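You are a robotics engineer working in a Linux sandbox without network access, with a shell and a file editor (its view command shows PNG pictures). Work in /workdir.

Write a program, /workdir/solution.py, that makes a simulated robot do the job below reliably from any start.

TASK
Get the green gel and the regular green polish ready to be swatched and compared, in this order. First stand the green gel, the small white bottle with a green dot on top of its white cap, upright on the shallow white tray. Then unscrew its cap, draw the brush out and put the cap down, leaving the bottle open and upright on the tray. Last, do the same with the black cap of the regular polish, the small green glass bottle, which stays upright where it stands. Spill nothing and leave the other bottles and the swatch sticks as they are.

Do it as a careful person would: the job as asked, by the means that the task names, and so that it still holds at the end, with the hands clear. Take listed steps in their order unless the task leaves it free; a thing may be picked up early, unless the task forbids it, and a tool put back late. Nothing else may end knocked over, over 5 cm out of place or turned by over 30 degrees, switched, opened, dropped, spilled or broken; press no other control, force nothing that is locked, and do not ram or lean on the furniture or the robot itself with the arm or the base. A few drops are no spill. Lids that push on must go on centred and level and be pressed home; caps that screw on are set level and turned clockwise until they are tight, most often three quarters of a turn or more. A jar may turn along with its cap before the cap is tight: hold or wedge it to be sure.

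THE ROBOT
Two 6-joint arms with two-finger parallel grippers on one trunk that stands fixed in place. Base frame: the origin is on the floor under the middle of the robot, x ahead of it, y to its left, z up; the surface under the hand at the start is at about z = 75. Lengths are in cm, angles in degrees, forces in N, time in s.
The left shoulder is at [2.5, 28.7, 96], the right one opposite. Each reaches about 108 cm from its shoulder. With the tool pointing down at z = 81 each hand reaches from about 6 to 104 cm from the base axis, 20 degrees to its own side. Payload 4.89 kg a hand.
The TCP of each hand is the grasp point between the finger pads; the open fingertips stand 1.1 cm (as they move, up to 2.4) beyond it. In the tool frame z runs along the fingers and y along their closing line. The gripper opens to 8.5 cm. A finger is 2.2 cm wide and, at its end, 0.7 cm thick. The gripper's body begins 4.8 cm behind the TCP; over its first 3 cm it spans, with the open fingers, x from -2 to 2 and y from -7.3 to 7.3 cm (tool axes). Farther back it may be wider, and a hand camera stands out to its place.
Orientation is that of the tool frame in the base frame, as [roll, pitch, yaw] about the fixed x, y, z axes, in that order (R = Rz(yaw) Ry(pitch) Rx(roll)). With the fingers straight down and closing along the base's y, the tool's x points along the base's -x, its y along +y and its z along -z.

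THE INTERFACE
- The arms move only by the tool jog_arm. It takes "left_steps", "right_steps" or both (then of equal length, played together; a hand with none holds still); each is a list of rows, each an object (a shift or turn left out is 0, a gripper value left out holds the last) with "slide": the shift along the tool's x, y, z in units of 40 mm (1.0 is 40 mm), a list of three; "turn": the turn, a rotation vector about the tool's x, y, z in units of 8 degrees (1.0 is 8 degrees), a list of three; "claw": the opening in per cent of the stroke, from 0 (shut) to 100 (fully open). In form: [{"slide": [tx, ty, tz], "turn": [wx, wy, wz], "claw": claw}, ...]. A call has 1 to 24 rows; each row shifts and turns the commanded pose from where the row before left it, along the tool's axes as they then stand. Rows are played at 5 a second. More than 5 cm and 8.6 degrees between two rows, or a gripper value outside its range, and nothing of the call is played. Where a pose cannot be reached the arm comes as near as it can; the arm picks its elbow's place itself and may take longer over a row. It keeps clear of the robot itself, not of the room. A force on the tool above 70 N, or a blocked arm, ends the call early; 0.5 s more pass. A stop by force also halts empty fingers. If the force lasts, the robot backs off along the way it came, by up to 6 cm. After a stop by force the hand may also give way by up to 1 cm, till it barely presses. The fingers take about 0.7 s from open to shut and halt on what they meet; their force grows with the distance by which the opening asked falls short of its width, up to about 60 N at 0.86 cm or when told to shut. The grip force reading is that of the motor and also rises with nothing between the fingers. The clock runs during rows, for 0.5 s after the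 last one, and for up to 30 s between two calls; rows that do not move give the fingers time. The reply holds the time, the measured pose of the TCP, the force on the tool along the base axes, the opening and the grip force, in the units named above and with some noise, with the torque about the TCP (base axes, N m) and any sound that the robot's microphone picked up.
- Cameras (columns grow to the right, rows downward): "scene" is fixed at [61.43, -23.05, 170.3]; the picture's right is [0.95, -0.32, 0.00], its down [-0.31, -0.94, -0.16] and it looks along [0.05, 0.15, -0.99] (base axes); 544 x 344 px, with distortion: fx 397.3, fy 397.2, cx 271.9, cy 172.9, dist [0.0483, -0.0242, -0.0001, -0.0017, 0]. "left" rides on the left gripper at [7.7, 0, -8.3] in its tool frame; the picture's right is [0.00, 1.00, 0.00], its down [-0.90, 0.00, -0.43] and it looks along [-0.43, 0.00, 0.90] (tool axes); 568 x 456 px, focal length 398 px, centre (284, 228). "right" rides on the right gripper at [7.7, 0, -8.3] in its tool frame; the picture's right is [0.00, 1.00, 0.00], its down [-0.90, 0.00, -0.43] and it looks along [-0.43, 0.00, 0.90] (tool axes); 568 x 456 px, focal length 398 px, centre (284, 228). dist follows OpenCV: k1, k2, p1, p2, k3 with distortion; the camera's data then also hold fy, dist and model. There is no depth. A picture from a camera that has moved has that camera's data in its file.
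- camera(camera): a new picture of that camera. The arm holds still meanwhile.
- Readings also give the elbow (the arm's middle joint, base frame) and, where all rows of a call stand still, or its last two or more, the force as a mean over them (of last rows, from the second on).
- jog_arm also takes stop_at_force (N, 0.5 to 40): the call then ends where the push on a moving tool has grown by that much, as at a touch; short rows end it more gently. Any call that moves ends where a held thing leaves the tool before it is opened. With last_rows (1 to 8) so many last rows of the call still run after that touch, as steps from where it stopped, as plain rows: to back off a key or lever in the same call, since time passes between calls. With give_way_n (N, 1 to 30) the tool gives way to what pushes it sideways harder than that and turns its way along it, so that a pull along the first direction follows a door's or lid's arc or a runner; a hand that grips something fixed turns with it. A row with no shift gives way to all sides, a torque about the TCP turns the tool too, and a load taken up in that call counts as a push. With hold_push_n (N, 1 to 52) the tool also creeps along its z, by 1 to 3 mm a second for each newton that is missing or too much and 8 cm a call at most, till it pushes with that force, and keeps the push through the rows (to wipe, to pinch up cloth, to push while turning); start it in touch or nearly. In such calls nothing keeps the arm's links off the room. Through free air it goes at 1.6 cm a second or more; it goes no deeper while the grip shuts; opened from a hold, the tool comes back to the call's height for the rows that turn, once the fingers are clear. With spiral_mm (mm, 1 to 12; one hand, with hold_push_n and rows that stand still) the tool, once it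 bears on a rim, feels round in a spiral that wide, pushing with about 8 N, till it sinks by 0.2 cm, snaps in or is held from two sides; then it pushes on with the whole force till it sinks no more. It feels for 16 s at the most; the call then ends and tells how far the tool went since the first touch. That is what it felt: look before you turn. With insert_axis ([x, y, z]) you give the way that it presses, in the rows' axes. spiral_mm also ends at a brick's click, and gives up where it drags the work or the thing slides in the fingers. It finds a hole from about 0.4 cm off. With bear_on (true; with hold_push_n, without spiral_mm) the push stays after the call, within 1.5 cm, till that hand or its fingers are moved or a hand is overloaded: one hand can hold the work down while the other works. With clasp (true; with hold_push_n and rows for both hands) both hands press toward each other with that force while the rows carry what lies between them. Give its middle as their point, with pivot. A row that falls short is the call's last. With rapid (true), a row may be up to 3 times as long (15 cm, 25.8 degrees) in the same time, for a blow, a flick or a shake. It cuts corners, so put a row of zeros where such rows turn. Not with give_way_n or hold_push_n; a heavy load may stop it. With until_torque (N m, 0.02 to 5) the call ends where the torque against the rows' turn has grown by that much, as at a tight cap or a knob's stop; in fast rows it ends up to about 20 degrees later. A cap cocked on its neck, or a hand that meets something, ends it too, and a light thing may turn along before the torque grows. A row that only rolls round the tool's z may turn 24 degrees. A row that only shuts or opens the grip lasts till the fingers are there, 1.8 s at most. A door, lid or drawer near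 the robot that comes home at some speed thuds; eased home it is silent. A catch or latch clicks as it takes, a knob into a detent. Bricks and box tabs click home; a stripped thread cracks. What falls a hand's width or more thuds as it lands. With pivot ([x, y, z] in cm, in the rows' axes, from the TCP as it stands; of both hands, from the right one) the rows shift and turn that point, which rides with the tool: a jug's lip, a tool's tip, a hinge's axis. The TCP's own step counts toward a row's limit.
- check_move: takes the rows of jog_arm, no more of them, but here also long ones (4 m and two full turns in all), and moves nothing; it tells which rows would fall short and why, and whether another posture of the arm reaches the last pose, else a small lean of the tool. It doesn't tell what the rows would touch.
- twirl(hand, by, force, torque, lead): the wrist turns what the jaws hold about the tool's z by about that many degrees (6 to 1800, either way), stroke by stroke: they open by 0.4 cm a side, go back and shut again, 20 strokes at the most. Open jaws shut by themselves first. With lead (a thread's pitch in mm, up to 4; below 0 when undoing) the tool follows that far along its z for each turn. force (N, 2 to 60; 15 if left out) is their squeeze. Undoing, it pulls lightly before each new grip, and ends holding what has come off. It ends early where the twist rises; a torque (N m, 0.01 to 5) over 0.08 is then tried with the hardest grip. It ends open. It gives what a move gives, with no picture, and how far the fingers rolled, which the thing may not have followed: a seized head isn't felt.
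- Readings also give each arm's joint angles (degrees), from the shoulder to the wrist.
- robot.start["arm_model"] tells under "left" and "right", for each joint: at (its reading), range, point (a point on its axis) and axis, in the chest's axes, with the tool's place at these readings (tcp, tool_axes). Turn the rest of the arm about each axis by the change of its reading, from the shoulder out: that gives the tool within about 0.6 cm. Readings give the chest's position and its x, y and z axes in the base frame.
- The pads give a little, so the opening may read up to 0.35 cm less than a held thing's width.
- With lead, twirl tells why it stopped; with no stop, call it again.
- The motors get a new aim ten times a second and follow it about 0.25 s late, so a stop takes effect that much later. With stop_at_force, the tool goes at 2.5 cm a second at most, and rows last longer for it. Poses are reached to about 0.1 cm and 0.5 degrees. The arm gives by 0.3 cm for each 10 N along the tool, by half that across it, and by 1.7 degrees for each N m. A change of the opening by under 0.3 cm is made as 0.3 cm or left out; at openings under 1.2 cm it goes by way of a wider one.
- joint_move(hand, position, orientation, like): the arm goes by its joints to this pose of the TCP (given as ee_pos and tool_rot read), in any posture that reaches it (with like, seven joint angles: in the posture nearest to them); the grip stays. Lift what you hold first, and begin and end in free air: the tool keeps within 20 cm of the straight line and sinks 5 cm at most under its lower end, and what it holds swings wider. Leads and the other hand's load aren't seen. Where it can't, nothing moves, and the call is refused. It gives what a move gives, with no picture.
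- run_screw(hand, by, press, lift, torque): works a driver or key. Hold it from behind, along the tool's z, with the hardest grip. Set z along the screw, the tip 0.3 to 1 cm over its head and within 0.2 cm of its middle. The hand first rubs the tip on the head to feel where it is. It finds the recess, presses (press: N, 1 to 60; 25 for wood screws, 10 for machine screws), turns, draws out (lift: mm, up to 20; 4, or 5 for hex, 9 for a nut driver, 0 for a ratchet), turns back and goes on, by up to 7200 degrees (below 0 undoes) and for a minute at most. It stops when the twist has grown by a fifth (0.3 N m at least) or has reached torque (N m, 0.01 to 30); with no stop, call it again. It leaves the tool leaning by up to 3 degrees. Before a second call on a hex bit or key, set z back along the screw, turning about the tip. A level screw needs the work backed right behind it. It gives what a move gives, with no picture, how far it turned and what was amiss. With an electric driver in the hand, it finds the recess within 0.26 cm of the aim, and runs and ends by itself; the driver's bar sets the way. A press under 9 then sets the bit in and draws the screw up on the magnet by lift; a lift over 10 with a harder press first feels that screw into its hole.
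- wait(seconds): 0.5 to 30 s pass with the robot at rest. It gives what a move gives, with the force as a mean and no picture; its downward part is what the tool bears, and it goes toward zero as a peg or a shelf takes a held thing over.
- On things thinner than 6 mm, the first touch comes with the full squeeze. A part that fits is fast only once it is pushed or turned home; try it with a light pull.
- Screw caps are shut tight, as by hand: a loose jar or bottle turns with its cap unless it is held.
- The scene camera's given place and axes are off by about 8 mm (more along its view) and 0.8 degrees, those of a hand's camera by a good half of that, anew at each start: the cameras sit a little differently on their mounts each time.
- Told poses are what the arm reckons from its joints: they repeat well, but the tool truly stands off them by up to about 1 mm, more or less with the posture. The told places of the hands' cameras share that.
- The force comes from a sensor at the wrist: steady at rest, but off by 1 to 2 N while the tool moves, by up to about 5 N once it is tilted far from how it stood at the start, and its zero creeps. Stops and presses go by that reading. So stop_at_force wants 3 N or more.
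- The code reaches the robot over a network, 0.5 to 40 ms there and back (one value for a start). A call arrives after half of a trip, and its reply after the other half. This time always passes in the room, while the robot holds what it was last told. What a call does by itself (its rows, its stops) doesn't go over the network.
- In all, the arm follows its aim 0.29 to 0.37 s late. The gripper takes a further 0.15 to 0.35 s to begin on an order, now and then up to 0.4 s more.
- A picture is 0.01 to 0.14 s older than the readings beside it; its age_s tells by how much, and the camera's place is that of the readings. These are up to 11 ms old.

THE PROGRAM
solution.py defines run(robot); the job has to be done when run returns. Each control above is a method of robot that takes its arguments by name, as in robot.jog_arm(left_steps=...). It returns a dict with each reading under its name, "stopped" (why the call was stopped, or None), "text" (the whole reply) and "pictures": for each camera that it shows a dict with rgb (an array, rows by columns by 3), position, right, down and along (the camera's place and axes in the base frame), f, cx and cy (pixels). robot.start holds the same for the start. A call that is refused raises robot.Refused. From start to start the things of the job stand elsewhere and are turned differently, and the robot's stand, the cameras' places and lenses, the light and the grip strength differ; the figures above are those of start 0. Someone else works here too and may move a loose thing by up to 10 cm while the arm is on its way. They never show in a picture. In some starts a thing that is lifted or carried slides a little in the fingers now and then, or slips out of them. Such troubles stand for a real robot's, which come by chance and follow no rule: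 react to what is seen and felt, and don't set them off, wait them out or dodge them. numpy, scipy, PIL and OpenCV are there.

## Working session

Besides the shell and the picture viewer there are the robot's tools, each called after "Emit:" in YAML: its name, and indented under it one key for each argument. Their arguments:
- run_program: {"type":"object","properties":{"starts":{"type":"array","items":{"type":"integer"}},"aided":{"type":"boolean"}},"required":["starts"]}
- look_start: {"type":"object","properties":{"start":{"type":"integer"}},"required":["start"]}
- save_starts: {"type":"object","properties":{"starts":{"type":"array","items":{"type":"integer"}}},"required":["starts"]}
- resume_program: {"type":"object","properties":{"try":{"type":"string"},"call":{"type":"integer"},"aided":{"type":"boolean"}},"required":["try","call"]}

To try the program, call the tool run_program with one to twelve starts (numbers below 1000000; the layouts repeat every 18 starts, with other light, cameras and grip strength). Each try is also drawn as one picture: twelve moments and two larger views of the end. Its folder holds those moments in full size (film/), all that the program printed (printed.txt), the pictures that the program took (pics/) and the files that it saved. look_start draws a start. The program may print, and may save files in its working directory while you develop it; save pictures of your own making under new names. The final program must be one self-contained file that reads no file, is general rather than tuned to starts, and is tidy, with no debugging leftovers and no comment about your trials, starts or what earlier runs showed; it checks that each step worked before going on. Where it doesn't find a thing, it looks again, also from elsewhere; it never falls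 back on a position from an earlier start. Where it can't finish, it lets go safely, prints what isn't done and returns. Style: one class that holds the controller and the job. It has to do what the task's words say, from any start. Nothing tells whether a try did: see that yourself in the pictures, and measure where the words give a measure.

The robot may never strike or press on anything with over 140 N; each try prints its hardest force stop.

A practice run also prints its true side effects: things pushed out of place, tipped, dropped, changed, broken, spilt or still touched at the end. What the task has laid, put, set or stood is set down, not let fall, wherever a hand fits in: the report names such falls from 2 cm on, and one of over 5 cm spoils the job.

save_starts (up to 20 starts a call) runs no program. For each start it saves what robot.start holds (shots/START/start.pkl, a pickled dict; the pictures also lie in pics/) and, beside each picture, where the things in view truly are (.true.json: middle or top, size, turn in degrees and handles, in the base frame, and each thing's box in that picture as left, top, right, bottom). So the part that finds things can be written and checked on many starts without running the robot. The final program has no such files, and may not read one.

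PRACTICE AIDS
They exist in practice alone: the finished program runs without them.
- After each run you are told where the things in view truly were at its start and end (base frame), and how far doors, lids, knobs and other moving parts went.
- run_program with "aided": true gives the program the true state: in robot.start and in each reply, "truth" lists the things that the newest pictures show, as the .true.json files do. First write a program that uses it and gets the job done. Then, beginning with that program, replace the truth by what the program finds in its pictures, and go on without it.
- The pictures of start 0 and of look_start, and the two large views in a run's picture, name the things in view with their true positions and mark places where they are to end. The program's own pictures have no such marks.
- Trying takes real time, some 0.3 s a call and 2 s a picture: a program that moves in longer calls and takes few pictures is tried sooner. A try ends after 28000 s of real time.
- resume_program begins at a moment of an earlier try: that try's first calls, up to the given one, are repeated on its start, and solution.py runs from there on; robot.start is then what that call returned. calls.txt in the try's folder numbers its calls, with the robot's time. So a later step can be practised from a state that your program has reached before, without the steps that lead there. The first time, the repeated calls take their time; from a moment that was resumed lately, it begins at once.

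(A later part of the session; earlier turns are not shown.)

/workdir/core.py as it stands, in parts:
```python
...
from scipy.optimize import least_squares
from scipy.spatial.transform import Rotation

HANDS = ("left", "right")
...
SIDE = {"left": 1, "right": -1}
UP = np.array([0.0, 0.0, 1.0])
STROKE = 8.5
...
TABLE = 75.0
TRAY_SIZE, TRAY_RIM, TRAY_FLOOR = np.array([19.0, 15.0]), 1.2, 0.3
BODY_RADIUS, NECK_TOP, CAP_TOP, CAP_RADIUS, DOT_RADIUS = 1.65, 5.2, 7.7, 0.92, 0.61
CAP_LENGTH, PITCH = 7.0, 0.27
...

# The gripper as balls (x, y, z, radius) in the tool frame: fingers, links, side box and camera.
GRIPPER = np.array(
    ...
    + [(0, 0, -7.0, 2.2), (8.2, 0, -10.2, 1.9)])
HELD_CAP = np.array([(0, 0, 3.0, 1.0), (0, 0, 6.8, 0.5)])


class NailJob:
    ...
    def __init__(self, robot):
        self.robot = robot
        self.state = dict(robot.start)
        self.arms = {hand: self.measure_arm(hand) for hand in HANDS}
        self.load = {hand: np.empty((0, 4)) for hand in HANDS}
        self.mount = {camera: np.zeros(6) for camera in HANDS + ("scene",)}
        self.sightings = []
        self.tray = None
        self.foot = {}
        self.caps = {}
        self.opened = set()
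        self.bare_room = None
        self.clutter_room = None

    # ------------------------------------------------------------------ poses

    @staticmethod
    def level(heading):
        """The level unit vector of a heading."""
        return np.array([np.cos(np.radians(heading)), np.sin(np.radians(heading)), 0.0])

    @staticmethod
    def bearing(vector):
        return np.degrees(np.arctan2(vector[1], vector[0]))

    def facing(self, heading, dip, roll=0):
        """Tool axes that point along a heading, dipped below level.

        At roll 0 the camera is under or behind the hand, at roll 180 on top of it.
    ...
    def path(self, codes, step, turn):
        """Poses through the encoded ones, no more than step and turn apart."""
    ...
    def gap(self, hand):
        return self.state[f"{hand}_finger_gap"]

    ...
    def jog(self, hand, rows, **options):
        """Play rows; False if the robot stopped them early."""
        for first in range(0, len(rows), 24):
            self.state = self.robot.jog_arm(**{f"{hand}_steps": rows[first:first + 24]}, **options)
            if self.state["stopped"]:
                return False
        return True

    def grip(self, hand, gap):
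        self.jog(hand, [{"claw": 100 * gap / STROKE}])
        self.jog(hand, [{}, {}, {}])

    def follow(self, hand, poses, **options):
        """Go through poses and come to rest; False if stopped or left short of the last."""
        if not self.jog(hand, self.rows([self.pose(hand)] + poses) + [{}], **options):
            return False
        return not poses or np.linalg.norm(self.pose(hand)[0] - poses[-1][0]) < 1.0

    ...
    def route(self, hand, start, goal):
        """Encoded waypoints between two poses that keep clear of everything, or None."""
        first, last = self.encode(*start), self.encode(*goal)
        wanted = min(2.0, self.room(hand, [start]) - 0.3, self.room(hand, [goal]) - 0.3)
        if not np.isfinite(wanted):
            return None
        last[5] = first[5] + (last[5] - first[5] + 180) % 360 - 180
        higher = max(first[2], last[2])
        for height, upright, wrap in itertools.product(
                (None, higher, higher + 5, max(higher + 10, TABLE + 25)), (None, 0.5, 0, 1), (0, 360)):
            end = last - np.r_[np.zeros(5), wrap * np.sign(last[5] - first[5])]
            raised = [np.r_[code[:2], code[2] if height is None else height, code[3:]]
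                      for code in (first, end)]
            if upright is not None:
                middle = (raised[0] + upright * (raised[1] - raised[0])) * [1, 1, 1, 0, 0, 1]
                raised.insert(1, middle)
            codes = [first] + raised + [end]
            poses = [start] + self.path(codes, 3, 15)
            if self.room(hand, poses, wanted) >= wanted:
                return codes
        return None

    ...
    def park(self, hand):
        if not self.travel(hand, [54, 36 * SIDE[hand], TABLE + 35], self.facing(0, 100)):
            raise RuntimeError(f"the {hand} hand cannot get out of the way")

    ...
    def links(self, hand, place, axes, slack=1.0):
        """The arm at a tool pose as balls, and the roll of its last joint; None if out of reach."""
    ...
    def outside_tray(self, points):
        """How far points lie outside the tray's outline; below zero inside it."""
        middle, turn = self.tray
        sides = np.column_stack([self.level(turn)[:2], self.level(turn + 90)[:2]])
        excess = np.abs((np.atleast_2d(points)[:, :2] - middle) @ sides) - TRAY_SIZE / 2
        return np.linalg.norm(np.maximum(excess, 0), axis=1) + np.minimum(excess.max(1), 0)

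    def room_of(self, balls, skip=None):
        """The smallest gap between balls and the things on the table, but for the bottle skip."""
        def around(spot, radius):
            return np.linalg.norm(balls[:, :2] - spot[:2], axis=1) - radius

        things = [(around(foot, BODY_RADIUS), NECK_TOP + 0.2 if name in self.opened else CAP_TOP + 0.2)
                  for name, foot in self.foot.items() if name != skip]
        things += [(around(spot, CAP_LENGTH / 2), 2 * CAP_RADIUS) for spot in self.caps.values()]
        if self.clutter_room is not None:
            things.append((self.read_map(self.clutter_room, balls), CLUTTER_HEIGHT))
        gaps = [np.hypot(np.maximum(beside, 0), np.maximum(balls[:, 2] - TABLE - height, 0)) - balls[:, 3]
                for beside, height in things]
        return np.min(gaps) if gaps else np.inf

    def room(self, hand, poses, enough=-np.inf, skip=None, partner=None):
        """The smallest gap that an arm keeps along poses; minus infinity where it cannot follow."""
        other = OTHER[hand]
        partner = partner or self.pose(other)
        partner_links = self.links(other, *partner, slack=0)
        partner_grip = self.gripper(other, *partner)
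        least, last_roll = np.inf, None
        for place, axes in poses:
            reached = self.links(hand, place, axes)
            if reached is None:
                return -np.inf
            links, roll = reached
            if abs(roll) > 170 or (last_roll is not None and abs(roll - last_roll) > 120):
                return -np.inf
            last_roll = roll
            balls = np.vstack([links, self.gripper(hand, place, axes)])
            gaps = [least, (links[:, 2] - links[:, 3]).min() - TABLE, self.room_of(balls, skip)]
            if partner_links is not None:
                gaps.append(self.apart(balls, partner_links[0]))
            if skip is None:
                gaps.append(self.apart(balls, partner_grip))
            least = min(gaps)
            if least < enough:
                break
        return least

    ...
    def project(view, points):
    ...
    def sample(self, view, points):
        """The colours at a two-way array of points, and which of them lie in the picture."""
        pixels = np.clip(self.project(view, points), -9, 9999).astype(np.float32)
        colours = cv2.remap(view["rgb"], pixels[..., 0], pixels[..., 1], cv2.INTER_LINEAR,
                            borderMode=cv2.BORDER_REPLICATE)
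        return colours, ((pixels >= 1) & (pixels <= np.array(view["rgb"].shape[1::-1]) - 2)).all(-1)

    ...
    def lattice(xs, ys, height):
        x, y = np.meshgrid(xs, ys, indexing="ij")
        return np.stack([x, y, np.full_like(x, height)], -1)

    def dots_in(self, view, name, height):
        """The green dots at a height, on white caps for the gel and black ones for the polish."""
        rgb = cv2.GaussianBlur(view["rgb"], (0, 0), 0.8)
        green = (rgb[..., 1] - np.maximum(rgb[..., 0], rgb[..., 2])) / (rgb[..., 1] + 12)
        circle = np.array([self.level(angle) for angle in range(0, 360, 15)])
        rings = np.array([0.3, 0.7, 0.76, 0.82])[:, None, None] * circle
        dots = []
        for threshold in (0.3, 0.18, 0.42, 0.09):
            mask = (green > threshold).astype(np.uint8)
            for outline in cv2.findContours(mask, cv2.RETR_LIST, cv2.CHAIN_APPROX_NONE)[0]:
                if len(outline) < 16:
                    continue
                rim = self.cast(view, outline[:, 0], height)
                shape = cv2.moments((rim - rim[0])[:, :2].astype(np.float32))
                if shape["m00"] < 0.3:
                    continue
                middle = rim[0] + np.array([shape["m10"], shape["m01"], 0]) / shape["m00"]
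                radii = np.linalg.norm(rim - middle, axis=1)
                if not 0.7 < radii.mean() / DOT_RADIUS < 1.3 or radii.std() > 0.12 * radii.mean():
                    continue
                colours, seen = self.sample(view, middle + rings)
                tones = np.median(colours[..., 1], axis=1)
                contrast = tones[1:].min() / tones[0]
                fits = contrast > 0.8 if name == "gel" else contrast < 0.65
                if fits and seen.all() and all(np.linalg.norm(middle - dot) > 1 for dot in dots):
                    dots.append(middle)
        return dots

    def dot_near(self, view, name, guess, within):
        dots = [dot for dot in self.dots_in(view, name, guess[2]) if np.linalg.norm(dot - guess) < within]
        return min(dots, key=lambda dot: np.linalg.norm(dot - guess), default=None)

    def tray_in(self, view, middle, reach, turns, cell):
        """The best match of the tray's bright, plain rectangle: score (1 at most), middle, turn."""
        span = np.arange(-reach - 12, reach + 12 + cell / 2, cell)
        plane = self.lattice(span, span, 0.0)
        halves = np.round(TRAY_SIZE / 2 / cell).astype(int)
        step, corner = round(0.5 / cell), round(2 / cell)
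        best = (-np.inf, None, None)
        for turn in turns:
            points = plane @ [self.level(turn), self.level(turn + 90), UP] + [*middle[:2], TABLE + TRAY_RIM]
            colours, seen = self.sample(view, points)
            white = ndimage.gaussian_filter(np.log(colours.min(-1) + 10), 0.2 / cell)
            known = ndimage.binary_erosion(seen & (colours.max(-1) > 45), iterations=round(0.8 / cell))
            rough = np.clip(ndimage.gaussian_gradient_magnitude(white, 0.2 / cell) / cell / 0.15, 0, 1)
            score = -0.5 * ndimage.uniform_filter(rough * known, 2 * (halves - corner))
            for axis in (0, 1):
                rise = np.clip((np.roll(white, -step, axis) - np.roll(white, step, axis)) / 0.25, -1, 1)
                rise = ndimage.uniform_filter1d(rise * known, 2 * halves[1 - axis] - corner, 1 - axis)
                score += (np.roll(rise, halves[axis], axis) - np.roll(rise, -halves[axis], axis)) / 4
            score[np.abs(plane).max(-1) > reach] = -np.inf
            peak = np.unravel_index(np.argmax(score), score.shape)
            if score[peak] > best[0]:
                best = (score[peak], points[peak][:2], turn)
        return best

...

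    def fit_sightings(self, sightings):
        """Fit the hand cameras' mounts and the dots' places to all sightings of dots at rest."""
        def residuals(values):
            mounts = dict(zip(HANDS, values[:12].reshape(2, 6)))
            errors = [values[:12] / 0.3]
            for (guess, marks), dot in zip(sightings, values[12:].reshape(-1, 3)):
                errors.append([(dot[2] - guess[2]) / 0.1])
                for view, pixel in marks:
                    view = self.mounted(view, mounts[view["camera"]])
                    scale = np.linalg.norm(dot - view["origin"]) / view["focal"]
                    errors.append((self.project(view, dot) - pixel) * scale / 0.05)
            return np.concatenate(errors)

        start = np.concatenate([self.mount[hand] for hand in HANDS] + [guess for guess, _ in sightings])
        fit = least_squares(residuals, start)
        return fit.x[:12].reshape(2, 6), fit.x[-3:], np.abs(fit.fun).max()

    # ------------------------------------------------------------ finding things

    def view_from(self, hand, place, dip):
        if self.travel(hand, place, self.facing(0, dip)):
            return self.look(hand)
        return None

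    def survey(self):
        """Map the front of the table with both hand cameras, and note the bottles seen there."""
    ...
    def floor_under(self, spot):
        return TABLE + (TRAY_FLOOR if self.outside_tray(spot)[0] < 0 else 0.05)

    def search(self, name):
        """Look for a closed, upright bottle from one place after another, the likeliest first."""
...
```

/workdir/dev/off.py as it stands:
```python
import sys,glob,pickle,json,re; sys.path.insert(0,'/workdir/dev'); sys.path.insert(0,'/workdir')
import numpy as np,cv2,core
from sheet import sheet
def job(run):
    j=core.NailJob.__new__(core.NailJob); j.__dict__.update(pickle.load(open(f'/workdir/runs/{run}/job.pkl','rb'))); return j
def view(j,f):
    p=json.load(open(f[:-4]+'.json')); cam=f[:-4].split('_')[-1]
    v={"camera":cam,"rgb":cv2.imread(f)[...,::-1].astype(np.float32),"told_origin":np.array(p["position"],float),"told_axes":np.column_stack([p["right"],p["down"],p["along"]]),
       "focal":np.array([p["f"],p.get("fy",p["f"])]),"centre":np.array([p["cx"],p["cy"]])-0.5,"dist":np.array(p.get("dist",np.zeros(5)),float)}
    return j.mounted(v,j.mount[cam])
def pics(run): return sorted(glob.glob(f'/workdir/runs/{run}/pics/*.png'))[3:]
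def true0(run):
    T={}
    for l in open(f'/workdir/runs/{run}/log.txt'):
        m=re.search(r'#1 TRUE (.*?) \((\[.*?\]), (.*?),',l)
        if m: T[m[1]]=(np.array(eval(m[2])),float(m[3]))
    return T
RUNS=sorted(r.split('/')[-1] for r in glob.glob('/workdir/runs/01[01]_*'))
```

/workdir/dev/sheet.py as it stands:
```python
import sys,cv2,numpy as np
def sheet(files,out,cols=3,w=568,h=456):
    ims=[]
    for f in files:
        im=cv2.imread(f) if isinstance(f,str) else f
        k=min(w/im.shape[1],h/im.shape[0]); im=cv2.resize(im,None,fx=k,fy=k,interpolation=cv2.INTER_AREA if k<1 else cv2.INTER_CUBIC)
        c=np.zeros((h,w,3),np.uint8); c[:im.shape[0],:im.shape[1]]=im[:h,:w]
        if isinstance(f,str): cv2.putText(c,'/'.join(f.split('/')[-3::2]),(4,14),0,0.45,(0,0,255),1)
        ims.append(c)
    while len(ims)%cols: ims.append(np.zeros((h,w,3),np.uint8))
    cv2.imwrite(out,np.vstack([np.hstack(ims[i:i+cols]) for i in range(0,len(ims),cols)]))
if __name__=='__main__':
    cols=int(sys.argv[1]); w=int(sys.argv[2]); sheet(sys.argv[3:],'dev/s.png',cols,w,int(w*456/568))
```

View /workdir/dev/s.png

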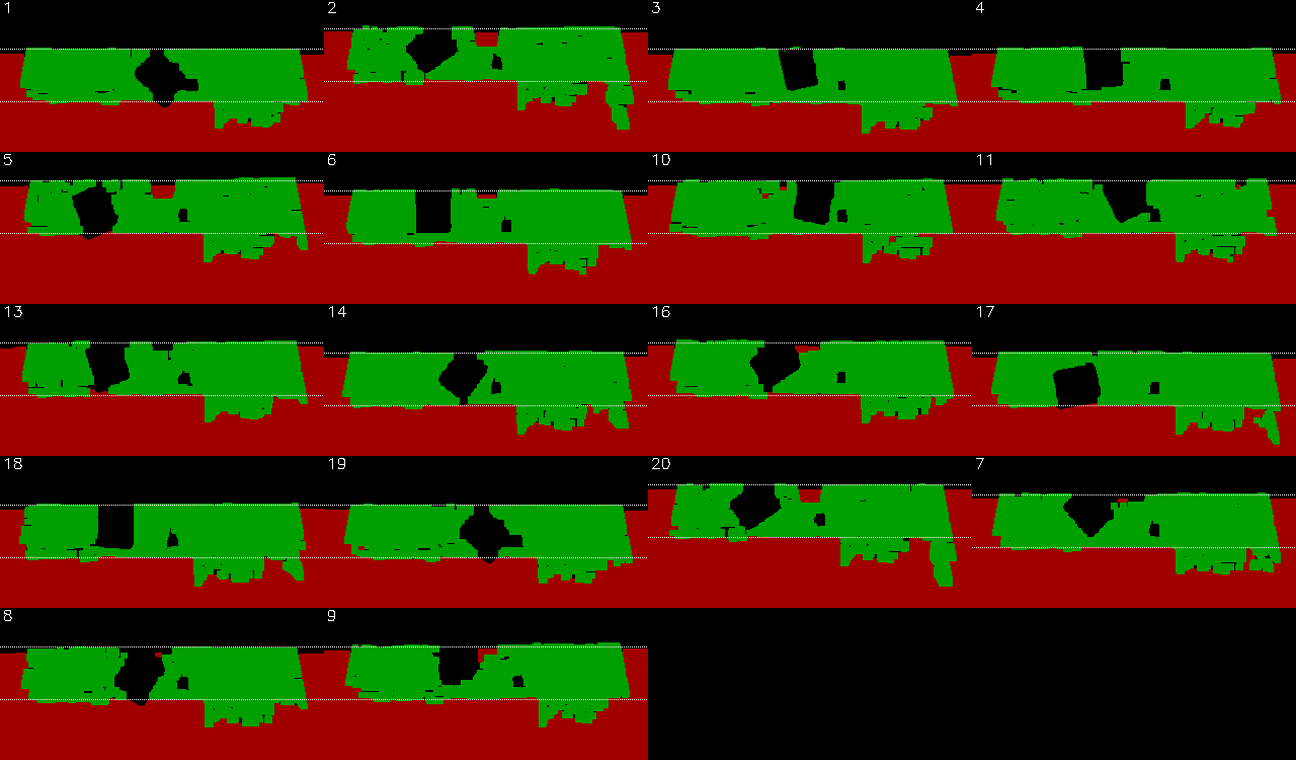

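```bash
cd /workdir && python3 - <<'E'
s=open('core.py').read()
head=s[:s.index('    def dot_near(self')]
mid=s[s.index('    def tray_in(self'):s.index('    def fit_sightings(self')]
fit=s[s.index('    def fit_sightings(self'):s.index('    # ------------------------------------------------------------ finding things')]

def rep(t,a,b):
    assert t.count(a)==1,(a,t.count(a)); return t.replace(a,b)
head=rep(head,'from scipy.spatial.transform','from scipy.sparse import csgraph, csr_matrix\nfrom scipy.spatial.transform')
head=rep(head,head[head.index('BODY_RADIUS, NECK_TOP'):head.index('# The gripper as balls')],'''BODY_RADIUS, BODY_TOP, NECK_TOP = 1.65, 3.0, 5.2
CAP_RADIUS, CAP_BOTTOM, CAP_TOP, DOT_RADIUS, PITCH = 0.92, 4.1, 7.7, 0.61, 0.27
CAP_LENGTH, BRUSH_LENGTH = 7.0, 3.4
CLUTTER_HEIGHT = 10.5

# The grid of the table map.
CELL = 0.5
GRID_X, GRID_Y = np.arange(30, 125, CELL), np.arange(-85, 85, CELL)

# How the hands take hold, carry and lay down.
FINGER_REACH = 2.35
HOLD_DIP, HOLD_HEIGHT, HOLD_REACH = 26, 2.2, 1.2
TWIST_HEIGHT, TWIST_SWING = 7.9, 45
PICK_HEIGHT, PICK_REACH, CARRY_HEIGHT = 6.3, 0.8, 2.0
BRUSH_REACH, BRUSH_HEIGHT = 7.2, 3.3
LAY_DIP, LAY_HEIGHT = 20.5, 2.82

''')
head=rep(head,'HELD_CAP = np.array([(0, 0, 3.0, 1.0), (0, 0, 6.8, 0.5)])','HELD_CAP = np.array([(0, 0, 3.0, 1.0), (0, 0, 6.8, 0.5)])\nHELD_NEAR = np.array([(0, 0, 1.5, 1.0)])\nNOTHING = np.empty((0, 4))')
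head=rep(head,'{hand: np.empty((0, 4)) for hand in HANDS}','{hand: NOTHING for hand in HANDS}')
head=rep(head,'''        self.bare_room = None
        self.clutter_room = None
''','''        self.doubts = []
        self.bare = self.bare_room = self.ground_room = self.clutter_room = None
''')
head=rep(head,'''        self.jog(hand, [{"claw": 100 * gap / STROKE}])
        self.jog(hand, [{}, {}, {}])
''','''        if gap == 0 or abs(self.gap(hand) - gap) > 0.3:
            self.jog(hand, [{"claw": 100 * gap / STROKE}])
            self.jog(hand, [{}, {}])

    def holds_cap(self, hand):
        self.jog(hand, [{}, {}, {}])
        return abs(self.gap(hand) - 2 * CAP_RADIUS) < 0.45
''')
head=rep(head,'+ poses) + [{}], **options)','+ poses) + [{}, {}, {}], **options)')
head=rep(head,'''        wanted = min(2.0, self.room(hand, [start]) - 0.3, self.room(hand, [goal]) - 0.3)
        if not np.isfinite(wanted):
            return None
''','''        at_goal = self.room(hand, [goal])
        if at_goal < -0.5:
            return None
        wanted = min(2.0, self.room(hand, [start], slack=0) - 0.3, at_goal - 0.3)
''')
head=rep(head,'''            poses = [start] + self.path(codes, 3, 15)
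            if self.room(hand, poses, wanted) >= wanted:
''','''            room = self.room(hand, [start] + self.path(codes, 3, 15), wanted, slack=0)
            if np.isfinite(room) and room >= wanted:
''')
head=rep(head,'[54, 36 * SIDE[hand], TABLE + 35]','[56, 48 * SIDE[hand], TABLE + 33]')
head=rep(head,'skip=None, partner=None):','skip=None, partner=None, slack=1.0):')
head=rep(head,'reached = self.links(hand, place, axes)','reached = self.links(hand, place, axes, slack)')
head=rep(head,'''        if self.clutter_room is not None:
''','''        if self.tray is not None and skip is None:
            things.append((self.outside_tray(balls), TRAY_RIM))
        if self.clutter_room is not None:
''')
dot='''    def dot_near(self, view, guess, within):
        """A cap's dot near a guess, found by its round edge, which shows in glare too; or None."""
        circle = np.array([self.level(angle) for angle in range(0, 360, 12)])
        for reach, cell, width in ((within, 0.06, 0.09), (0.1, 0.01, 0.04)):
            span = np.arange(-reach, reach + cell / 2, cell)
            middles = (guess + self.lattice(span, span, 0.0)).reshape(-1, 1, 3)
            core, inner, outer, ring = (
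                np.log(self.sample(view, middles + (DOT_RADIUS + offset) * circle)[0] + 20)
                for offset in (-0.22, -width, width, 0.17))
            edge, inside, outside = (np.linalg.norm(first - second, axis=-1)
                                     for first, second in ((inner, outer), (core, inner), (outer, ring)))
            scores = ((edge - inside - outside) / (edge + inside + outside + 0.05)).mean(1)
            if reach == within and scores.max() < 0.2:
                return None
            guess = middles[scores.argmax(), 0]
        return guess

    def skin(self, view, foot, top):
        """The pattern on a bottle's near side, unrolled and scaled for correlation."""
        heights = np.arange(0.2, top, 0.06)
        radii = np.interp(heights, (BODY_TOP, CAP_BOTTOM), (BODY_RADIUS, CAP_RADIUS))
        toward = self.bearing(view["origin"] - foot)
        around = np.array([self.level(toward + angle) for angle in range(-52, 53, 4)])
        points = foot + heights[:, None, None] * UP + radii[:, None, None] * around
        tone = np.log(self.sample(view, points)[0] + 20)
        detail = ndimage.gaussian_filter(tone, (1.5, 1.5, 0)) - ndimage.gaussian_filter(tone, (6, 1.5, 0))
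        detail = np.tanh(detail / 0.1).ravel()
        return detail / (np.linalg.norm(detail) + 1e-9)

    def match_skin(self, view, skin, top, feet):
        """Of some places for a bottle's foot, the one that fits its known pattern, and how well."""
        fits = [self.skin(view, foot, top) @ skin for foot in feet]
        return feet[np.argmax(fits)], max(fits)

    def caps_in(self, view, around):
        """Caps that lie near a point, told by their green brushes: middle and heading of the tip."""
        fine, span = 0.1, np.arange(-25, 25, 0.1)
        plane = self.lattice(span + around[0], span + around[1], self.floor_under(around) + CAP_RADIUS)
        colours, seen = self.sample(view, plane)
        labels, count = ndimage.label(seen & (self.greenness(colours) > 0.2), np.ones((3, 3)))
        caps = []
        for label in np.flatnonzero(np.bincount(labels.ravel())[1:] * fine ** 2 > 0.4) + 1:
            points = plane[labels == label]
            along, across = np.linalg.svd((points - points.mean(0))[:, :2], full_matrices=False)[2]
            along, across = np.r_[along, 0], np.r_[across, 0]
            lengths, widths = (points - points.mean(0)) @ along, (points - points.mean(0)) @ across
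            if not 2.4 < np.ptp(lengths) < 4.2 or widths.std() > 0.22:
                continue
            ends = []
            for sign, tip in ((1, lengths.max()), (-1, lengths.min())):
                middle = points.mean(0) + (tip - sign * CAP_LENGTH / 2) * along
                body = middle - sign * np.linspace(0.6, 3.0, 9)[:, None, None] * along
                tone = np.log(self.sample(view, body + np.linspace(-1.5, 1.5, 13)[:, None] * across)[0] + 20)
                ends.append((np.median(tone.std(1)), middle, self.bearing(sign * along)))
            contrast, middle, heading = max(ends, key=lambda end: end[0])
            if contrast > 0.04:
                caps.append((middle, heading))
        return caps

'''
head=rep(head,'''        rgb = cv2.GaussianBlur(view["rgb"], (0, 0), 0.8)
        green = (rgb[..., 1] - np.maximum(rgb[..., 0], rgb[..., 2])) / (rgb[..., 1] + 12)
''','''        green = self.greenness(cv2.GaussianBlur(view["rgb"], (0, 0), 0.8))
''')
head=rep(head,'    def dots_in(self','''    @staticmethod
    def greenness(rgb):
        return (rgb[..., 1] - np.maximum(rgb[..., 0], rgb[..., 2])) / (rgb[..., 1] + 12)

    def dots_in(self''')
flat='''    def flat_in(self, views, around):
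        """The cells of the map in which two pictures, taken side by side, show nothing to run into."""
        fine, corner = 0.1, np.array([around[0] - 30, around[1] - 32])
        plane = self.lattice(corner[0] + np.arange(400) * fine, corner[1] + np.arange(640) * fine, TABLE)
        (first, seen), (second, seen_too) = (self.sample(view, plane) for view in views)
        matcher = cv2.StereoSGBM_create(-8, 48, 7, P1=1200, P2=7000, uniquenessRatio=8, speckleWindowSize=150,
                                        speckleRange=1, mode=cv2.STEREO_SGBM_MODE_HH)
        parallax = matcher.compute(first.astype(np.uint8), second.astype(np.uint8)) / 16 * fine
        known = seen & seen_too & (parallax > -8 * fine)
        if not known.any():
            return np.zeros_like(self.bare)
        baseline = views[1]["origin"][1] - views[0]["origin"][1]
        height = (views[0]["origin"][2] - TABLE) * parallax / (baseline + parallax)
        tint = np.log(first[..., [0, 2]] + 20) - np.log(first[..., 1:2] + 20)
        plain = np.abs(tint - np.median(tint[known], axis=0)).max(-1) < 0.25
        flat = known & plain & (np.abs(height - np.median(height[known])) < 0.7)
        flat = ndimage.binary_closing(flat, np.ones((5, 5)))
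        cells = (self.lattice(GRID_X, GRID_Y, TABLE)[..., :2] - corner) / fine
        return ndimage.map_coordinates(flat.astype(np.uint8), cells.transpose(2, 0, 1), order=0) > 0

'''
tail=s[s.index('    # ------------------------------------------------------------ finding things'):]
open('core.py','w').write(head+dot+mid+flat+fit+tail)
E
sed -n '/def room(self/,/def look/p' core.py | tail -12
cd dev && cat > t6.py <<'E'
from off import *
from core import *
import time
bad=0; errs=[]; fp=0; nfp=0
for run in RUNS:
    j=job(run); fs=pics(run); T=true0(run)
    for name,files in (('green gel bottle',fs[10:14]),('green polish bottle',fs[-13:-4])):
        dot=np.r_[T[name][0][:2],82.75]
        for f in files:
            v=view(j,f); px=j.project(v,dot); d=np.linalg.norm(v['origin']-dot)
            if v['camera']=='scene' or not(30<px[0]<538 and 30<px[1]<300) or d>24: continue
            got=j.dot_near(v,dot+[0.7,-0.5,0],2.0)
            ray=lambda p:(p-v['origin'])/np.linalg.norm(p-v['origin'])
            e=None if got is None else np.linalg.norm(np.cross(ray(got),dot-v['origin']))
            old=[q for q in j.dots_in(v,name.split()[1],82.75) if np.linalg.norm(q-dot)<2.5]
            if e is None or e>0.35 or not old or np.linalg.norm(old[0]-got)>0.08: print(run,f[-13:],name[6:9],'err',e and round(e,2),'old',[round(np.linalg.norm(q-got),2) if got is not None else 'seen' for q in old],'d',round(d))
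            errs.append(e or 9)
            for off in ([-3.2,0,0],[-3,-2,0],[-2.5,2.8,0]):
                nfp+=1; q=j.dot_near(v,dot+off,2.0)
                if q is not None and np.linalg.norm(q-dot)>1: fp+=1
print(len(errs),np.percentile(errs,[50,90]),'false',fp,nfp)
E
time python3 t6.py
```

```text
            if partner_links is not None:
                gaps.append(self.apart(balls, partner_links[0]))
            if skip is None:
                gaps.append(self.apart(balls, partner_grip))
            least = min(gaps)
            if least < enough:
                break
        return least

    # ----------------------------------------------------------------- cameras

    def look(self, camera):
010_start1 040_right.png gel err 1.68 old [] d 18
010_start1 /200_left.png pol err None old ['seen'] d 18
010_start1 /203_left.png pol err None old ['seen'] d 18
010_start1 /206_left.png pol err None old ['seen'] d 18
010_start1 /208_left.png pol err None old ['seen'] d 19
010_start1 /210_left.png pol err 0.09 old [np.float64(0.11)] d 13
010_start1 226_right.png pol err None old ['seen'] d 17
010_start2 /201_left.png pol err None old ['seen'] d 19
010_start2 /203_left.png pol err None old ['seen'] d 13
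010_start3 039_right.png gel err 1.22 old [] d 17
010_start3 /193_left.png pol err None old ['seen'] d 18
010_start3 /196_left.png pol err 0.03 old [np.float64(0.08)] d 18
010_start3 /199_left.png pol err None old ['seen'] d 18
010_start3 /201_left.png pol err None old ['seen'] d 19
010_start3 /204_left.png pol err None old ['seen'] d 12
010_start4 040_right.png gel err None old [] d 18
010_start4 /201_left.png pol err None old ['seen'] d 19
010_start4 /204_left.png pol err None old ['seen'] d 13
010_start4 213_right.png pol err 0.22 old [np.float64(0.09)] d 17
010_start4 216_right.png pol err None old ['seen'] d 17
010_start4 219_right.png pol err None old ['seen'] d 17
010_start6 /202_left.png pol err None old ['seen'] d 19
010_start6 /204_left.png pol err None old ['seen'] d 13
011_start10 051_right.png gel err 1.82 old [] d 15
011_start13 047_right.png gel err 0.06 old [np.float64(0.09)] d 18
011_start13 /192_left.png pol err None old ['seen'] d 18
011_start13 /195_left.png pol err None old ['seen'] d 18
011_start13 /198_left.png pol err None old ['seen'] d 17
011_start13 /201_left.png pol err None old ['seen'] d 19
011_start14 040_right.png gel err None old [] d 18
011_start14 /201_left.png pol err None old ['seen'] d 19
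011_start14 /204_left.png pol err None old ['seen'] d 13
011_start14 216_right.png pol err None old ['seen'] d 17
011_start14 219_right.png pol err None old ['seen'] d 17
011_start16 040_right.png gel err 0.11 old [np.float64(0.11)] d 18
011_start16 048_right.png gel err 0.12 old [np.float64(0.1)] d 18
011_start18 /208_left.png pol err None old ['seen'] d 19
011_start19 040_right.png gel err 1.66 old [] d 17
011_start19 /193_left.png pol err None old ['seen'] d 18
011_start19 /199_left.png pol err None old ['seen'] d 18
011_start19 /201_left.png pol err None old ['seen'] d 19
011_start19 /204_left.png pol err None old ['seen'] d 13
011_start20 /202_left.png pol err None old ['seen'] d 19
011_start20 /204_left.png pol err 0.12 old [np.float64(0.1)] d 13
011_start7 047_right.png gel err 0.15 old [np.float64(0.1)] d 18
011_start7 052_right.png gel err None old ['seen'] d 15
011_start7 /202_left.png pol err None old ['seen'] d 19
011_start7 /204_left.png pol err None old ['seen'] d 13
011_start7 216_right.png pol err None old ['seen'] d 17
011_start7 219_right.png pol err None old ['seen'] d 17
011_start8 047_right.png gel err 0.08 old [np.float64(0.11)] d 17
011_start8 /202_left.png pol err None old ['seen'] d 19
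011_start8 219_right.png pol err None old ['seen'] d 17
011_start9 040_right.png gel err 0.08 old [np.float64(0.09)] d 18
011_start9 047_right.png gel err 0.07 old [np.float64(0.11)] d 18
011_start9 /202_left.png pol err None old ['seen'] d 19
173 [0.14050316 9.        ] false 138 519
real	1m12.668s
user	0m57.230s
sys	0m18.563s
```

```bash
cd /workdir/dev && cat > t7.py <<'E'
from off import *
from core import *
cases="010_start1/040_right 010_start3/039_right 010_start4/040_right 011_start10/051_right 011_start14/040_right 011_start19/040_right 011_start7/052_right 011_start7/047_right 011_start16/040_right 011_start16/048_right 011_start9/047_right 011_start8/047_right 010_start1/200_left 010_start1/208_left 010_start1/226_right 010_start2/203_left 010_start4/216_right 011_start13/192_left 011_start7/219_right 011_start20/204_left".split()
ims=[]
for i,c in enumerate(cases):
    run,f=c.split('/'); j=job(run); T=true0(run); v=view(j,f'/workdir/runs/{run}/pics/{f}.png')
    dot=np.r_[T['green gel bottle' if i<12 else 'green polish bottle'][0][:2],82.75]
    sp=np.arange(-1.6,1.6,0.025); im=j.sample(v,dot+j.lattice(sp,sp,0.))[0][...,::-1].astype(np.uint8).copy()
    ims.append(im)
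sheet(ims,'/workdir/dev/s.png',10,130,130)
E
python3 t7.py
```

```text
(no output)
```

View /workdir/dev/s.png

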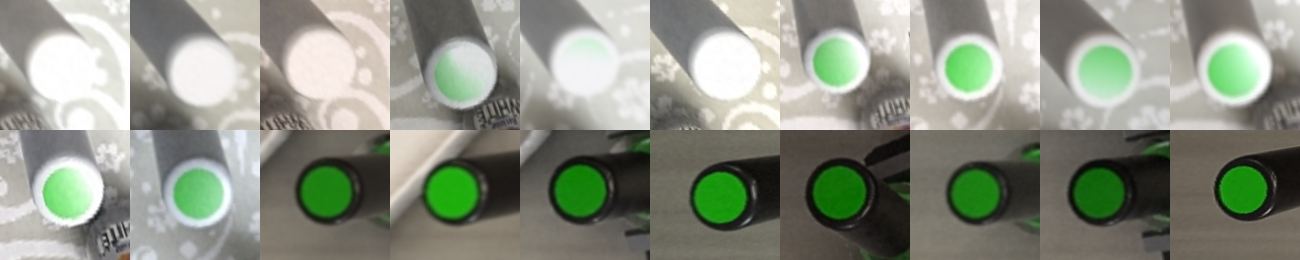

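```bash
cd /workdir && python3 - <<'E'
s=open('core.py').read()
a,b=s.index('    def dot_near(self'),s.index('    def skin(self')
s=s[:a]+'''    def dot_near(self, view, name, guess, within):
        dots = [dot for dot in self.dots_in(view, name, guess[2]) if np.linalg.norm(dot - guess) < within]
        return min(dots, key=lambda dot: np.linalg.norm(dot - guess), default=None)

    def glares(self, view, top):
        """Whether a cap's top mirrors a lamp, which would hide its dot."""
        span = np.linspace(-0.35, 0.35, 5)
        colours, seen = self.sample(view, top + self.lattice(span, span, 0.0))
        return seen.all() and np.median(colours[..., 1]) >= np.percentile(view["rgb"][..., 1], 85)

'''+s[b:]
open('core.py','w').write(s)
E
cd dev && cat > t8.py <<'E'
from off import *
from core import *
for run in RUNS:
    j=job(run); fs=pics(run); T=true0(run); log=open(f'/workdir/runs/{run}/log.txt').read()
    g0=np.r_[T['green gel bottle'][0][:2],75.05]
    gl=[int(j.glares(view(j,f),g0+7.7*UP)) for f in fs[10:14] if j.dot_near(view(j,f),'gel',g0+7.7*UP,2.5) is None]
    m=re.search(r'#52 TRUE green gel bottle \((\[.*?\])',log)
    if not m: print(run,gl); continue
    g1=np.array(eval(m[1]))-[0,0,2.65]
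    ref=j.skin(view(j,fs[13]),g0,5.5); v=view(j,fs[15])
    held=np.r_[g1[:2],77.9]
    foot,fit=j.match_skin(v,ref,5.5,[held-s*UP for s in np.arange(-0.5,3.2,0.1)])
    out=f'{run} glare {gl} slide true {held[2]-g1[2]:.1f} got {held[2]-foot[2]:.1f} fit {fit:.2f}'
    for name in j.opened:
        ft=j.foot[name]; vs=[view(j,f) for f in fs]
        near=[w for w in vs if w['camera']!='scene' and abs(np.linalg.norm((w['origin']-ft)[:2])-11.2)<2 and abs(w['origin'][2]-ft[2]-15.2)<1.0 and -0.85<w['axes'][2,2]<-0.7]
        if len(near)>=2:
            ref=j.skin(near[0],ft,3.8); sp=np.arange(-0.4,0.41,0.1); feet=ft+j.lattice(sp,sp,0.).reshape(-1,3)
            out+=f' | {name} {j.match_skin(near[-1],ref,3.8,feet)[1]:.2f} off {j.match_skin(near[-1],ref,3.8,feet+[4,0,0])[1]:.2f}'
    caps=[]
    for name,spot in j.caps.items():
        for w in [view(j,f) for f in fs[20:]]:
            if w['camera']!='scene' and np.linalg.norm(w['origin']-spot)<26 and w['origin'][2]>90 and abs(w['axes'][2,2]+0.72)<0.04 and np.linalg.norm((w['origin']-spot)[:2])<14:
                caps.append([(*np.round(m[:2],1).tolist(),round(h)) for m,h in j.caps_in(w,spot)])
    print(out,caps)
E
python3 t8.py
```

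```text
010_start1 glare [1] slide true -0.1 got -0.1 fit 0.28 | polish 0.59 off 0.20 | gel 0.59 off 0.44 [[], [(63.8, 35.1, -104)], [], [(63.5, -21.0, 93)]]
010_start2 glare [] slide true -0.0 got -0.1 fit 0.50 | polish 0.59 off 0.19 | gel 0.33 off 0.06 [[], [(62.2, 26.7, -90)]]
010_start3 glare [1] slide true -0.1 got 0.0 fit 0.34 | polish 0.92 off 0.12 | gel 0.80 off 0.53 [[], [(64.0, 35.5, -102)], [], [(68.4, -21.6, 89)]]
010_start4 glare [1] slide true -0.0 got 0.1 fit 0.58 | polish 0.61 off 0.20 | gel 0.54 off 0.19 [[], [(63.6, 36.0, -105)], [(64.0, 36.5, -106)], [(60.1, 12.0, 123), (64.0, 36.2, -105)]]
010_start5 glare [] slide true -0.0 got 0.0 fit 0.56 []
010_start6 glare [] slide true -0.0 got 0.0 fit 0.56 | polish 0.42 off 0.20 | gel 0.37 off -0.11 [[], [(57.6, 29.8, -89)], [], [(58.3, -41.5, 61)]]
011_start10 [1]
011_start11 glare [] slide true 0.1 got 0.0 fit 0.69 | gel 0.16 off 0.19 []
011_start13 glare [] slide true -0.0 got 0.0 fit 0.63 | polish 0.00 off 0.00 | gel 0.12 off -0.01 [[], [(57.4, -6.4, -95)], [], [(58.4, -42.0, 59)]]
011_start14 glare [1] slide true 0.1 got 1.4 fit 0.32 | polish 0.52 off 0.24 | gel 0.53 off 0.18 [[], [(63.7, 26.5, -88)], [], [(70.1, -31.2, 91)]]
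011_start16 glare [] slide true 0.1 got 0.0 fit 0.60 []
011_start17 glare [] slide true 2.5 got 2.5 fit 0.35 []
011_start18 glare [] slide true 0.2 got 0.1 fit 0.61 | polish 0.57 off 0.15 | gel 0.63 off 0.18 [[], [(63.8, 25.3, -94)], [(64.1, 26.1, -95), (72.8, 8.0, -115)], [(59.7, 6.4, 90), (64.0, 26.0, -95)]]
011_start19 glare [1] slide true 2.5 got 2.5 fit 0.60 | polish 0.61 off 0.13 | gel 0.85 off 0.35 [[], [(63.7, 34.5, -103)], [], [(64.0, -21.5, 92)]]
011_start20 glare [] slide true -0.1 got 0.0 fit 0.53 | gel 0.15 off 0.13 [[], [(61.9, 29.2, -87)]]
011_start7 glare [] slide true -0.0 got 0.2 fit 0.37 | polish 0.32 off 0.24 | gel 0.26 off 0.05 [[], [(57.8, 30.0, -88)], [], [(68.2, -35.6, 56)]]
011_start8 glare [] slide true -0.0 got 0.0 fit 0.50 | polish 0.58 off 0.06 | gel 0.19 off 0.05 [[], [(57.9, 29.7, -88)], [], [(59.8, -33.3, 79)]]
011_start9 glare [] slide true -0.1 got 0.0 fit 0.52 | polish 0.66 off 0.17 | gel 0.66 off 0.44 [[], [(56.4, 34.8, -60)], [], [(61.8, -31.7, 84)]]
```

```bash
cd /workdir/dev && cat > t9.py <<'E'
from off import *
from core import *
ims=[]
for name in ('gel','polish'):
  n=0
  for run in RUNS:
    j=job(run); fs=pics(run)
    if len(j.caps)<2: continue
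    ft=j.foot[name]; w=view(j,fs[-1] if name=='polish' else fs[-13])
    t=j.bearing(w['origin']-ft); side=j.level(t+90)
    pts=ft+0.6*j.level(t)+np.arange(9,-2,-0.08)[:,None,None]*UP+np.arange(-3,3,0.08)[:,None]*side
    ims.append(j.sample(w,pts)[0][...,::-1].astype(np.uint8).copy()); n+=1
    if n==11: break
sheet(ims,'/workdir/dev/s.png',11,90,165)
E
python3 t9.py
```

```text
(no output)
```

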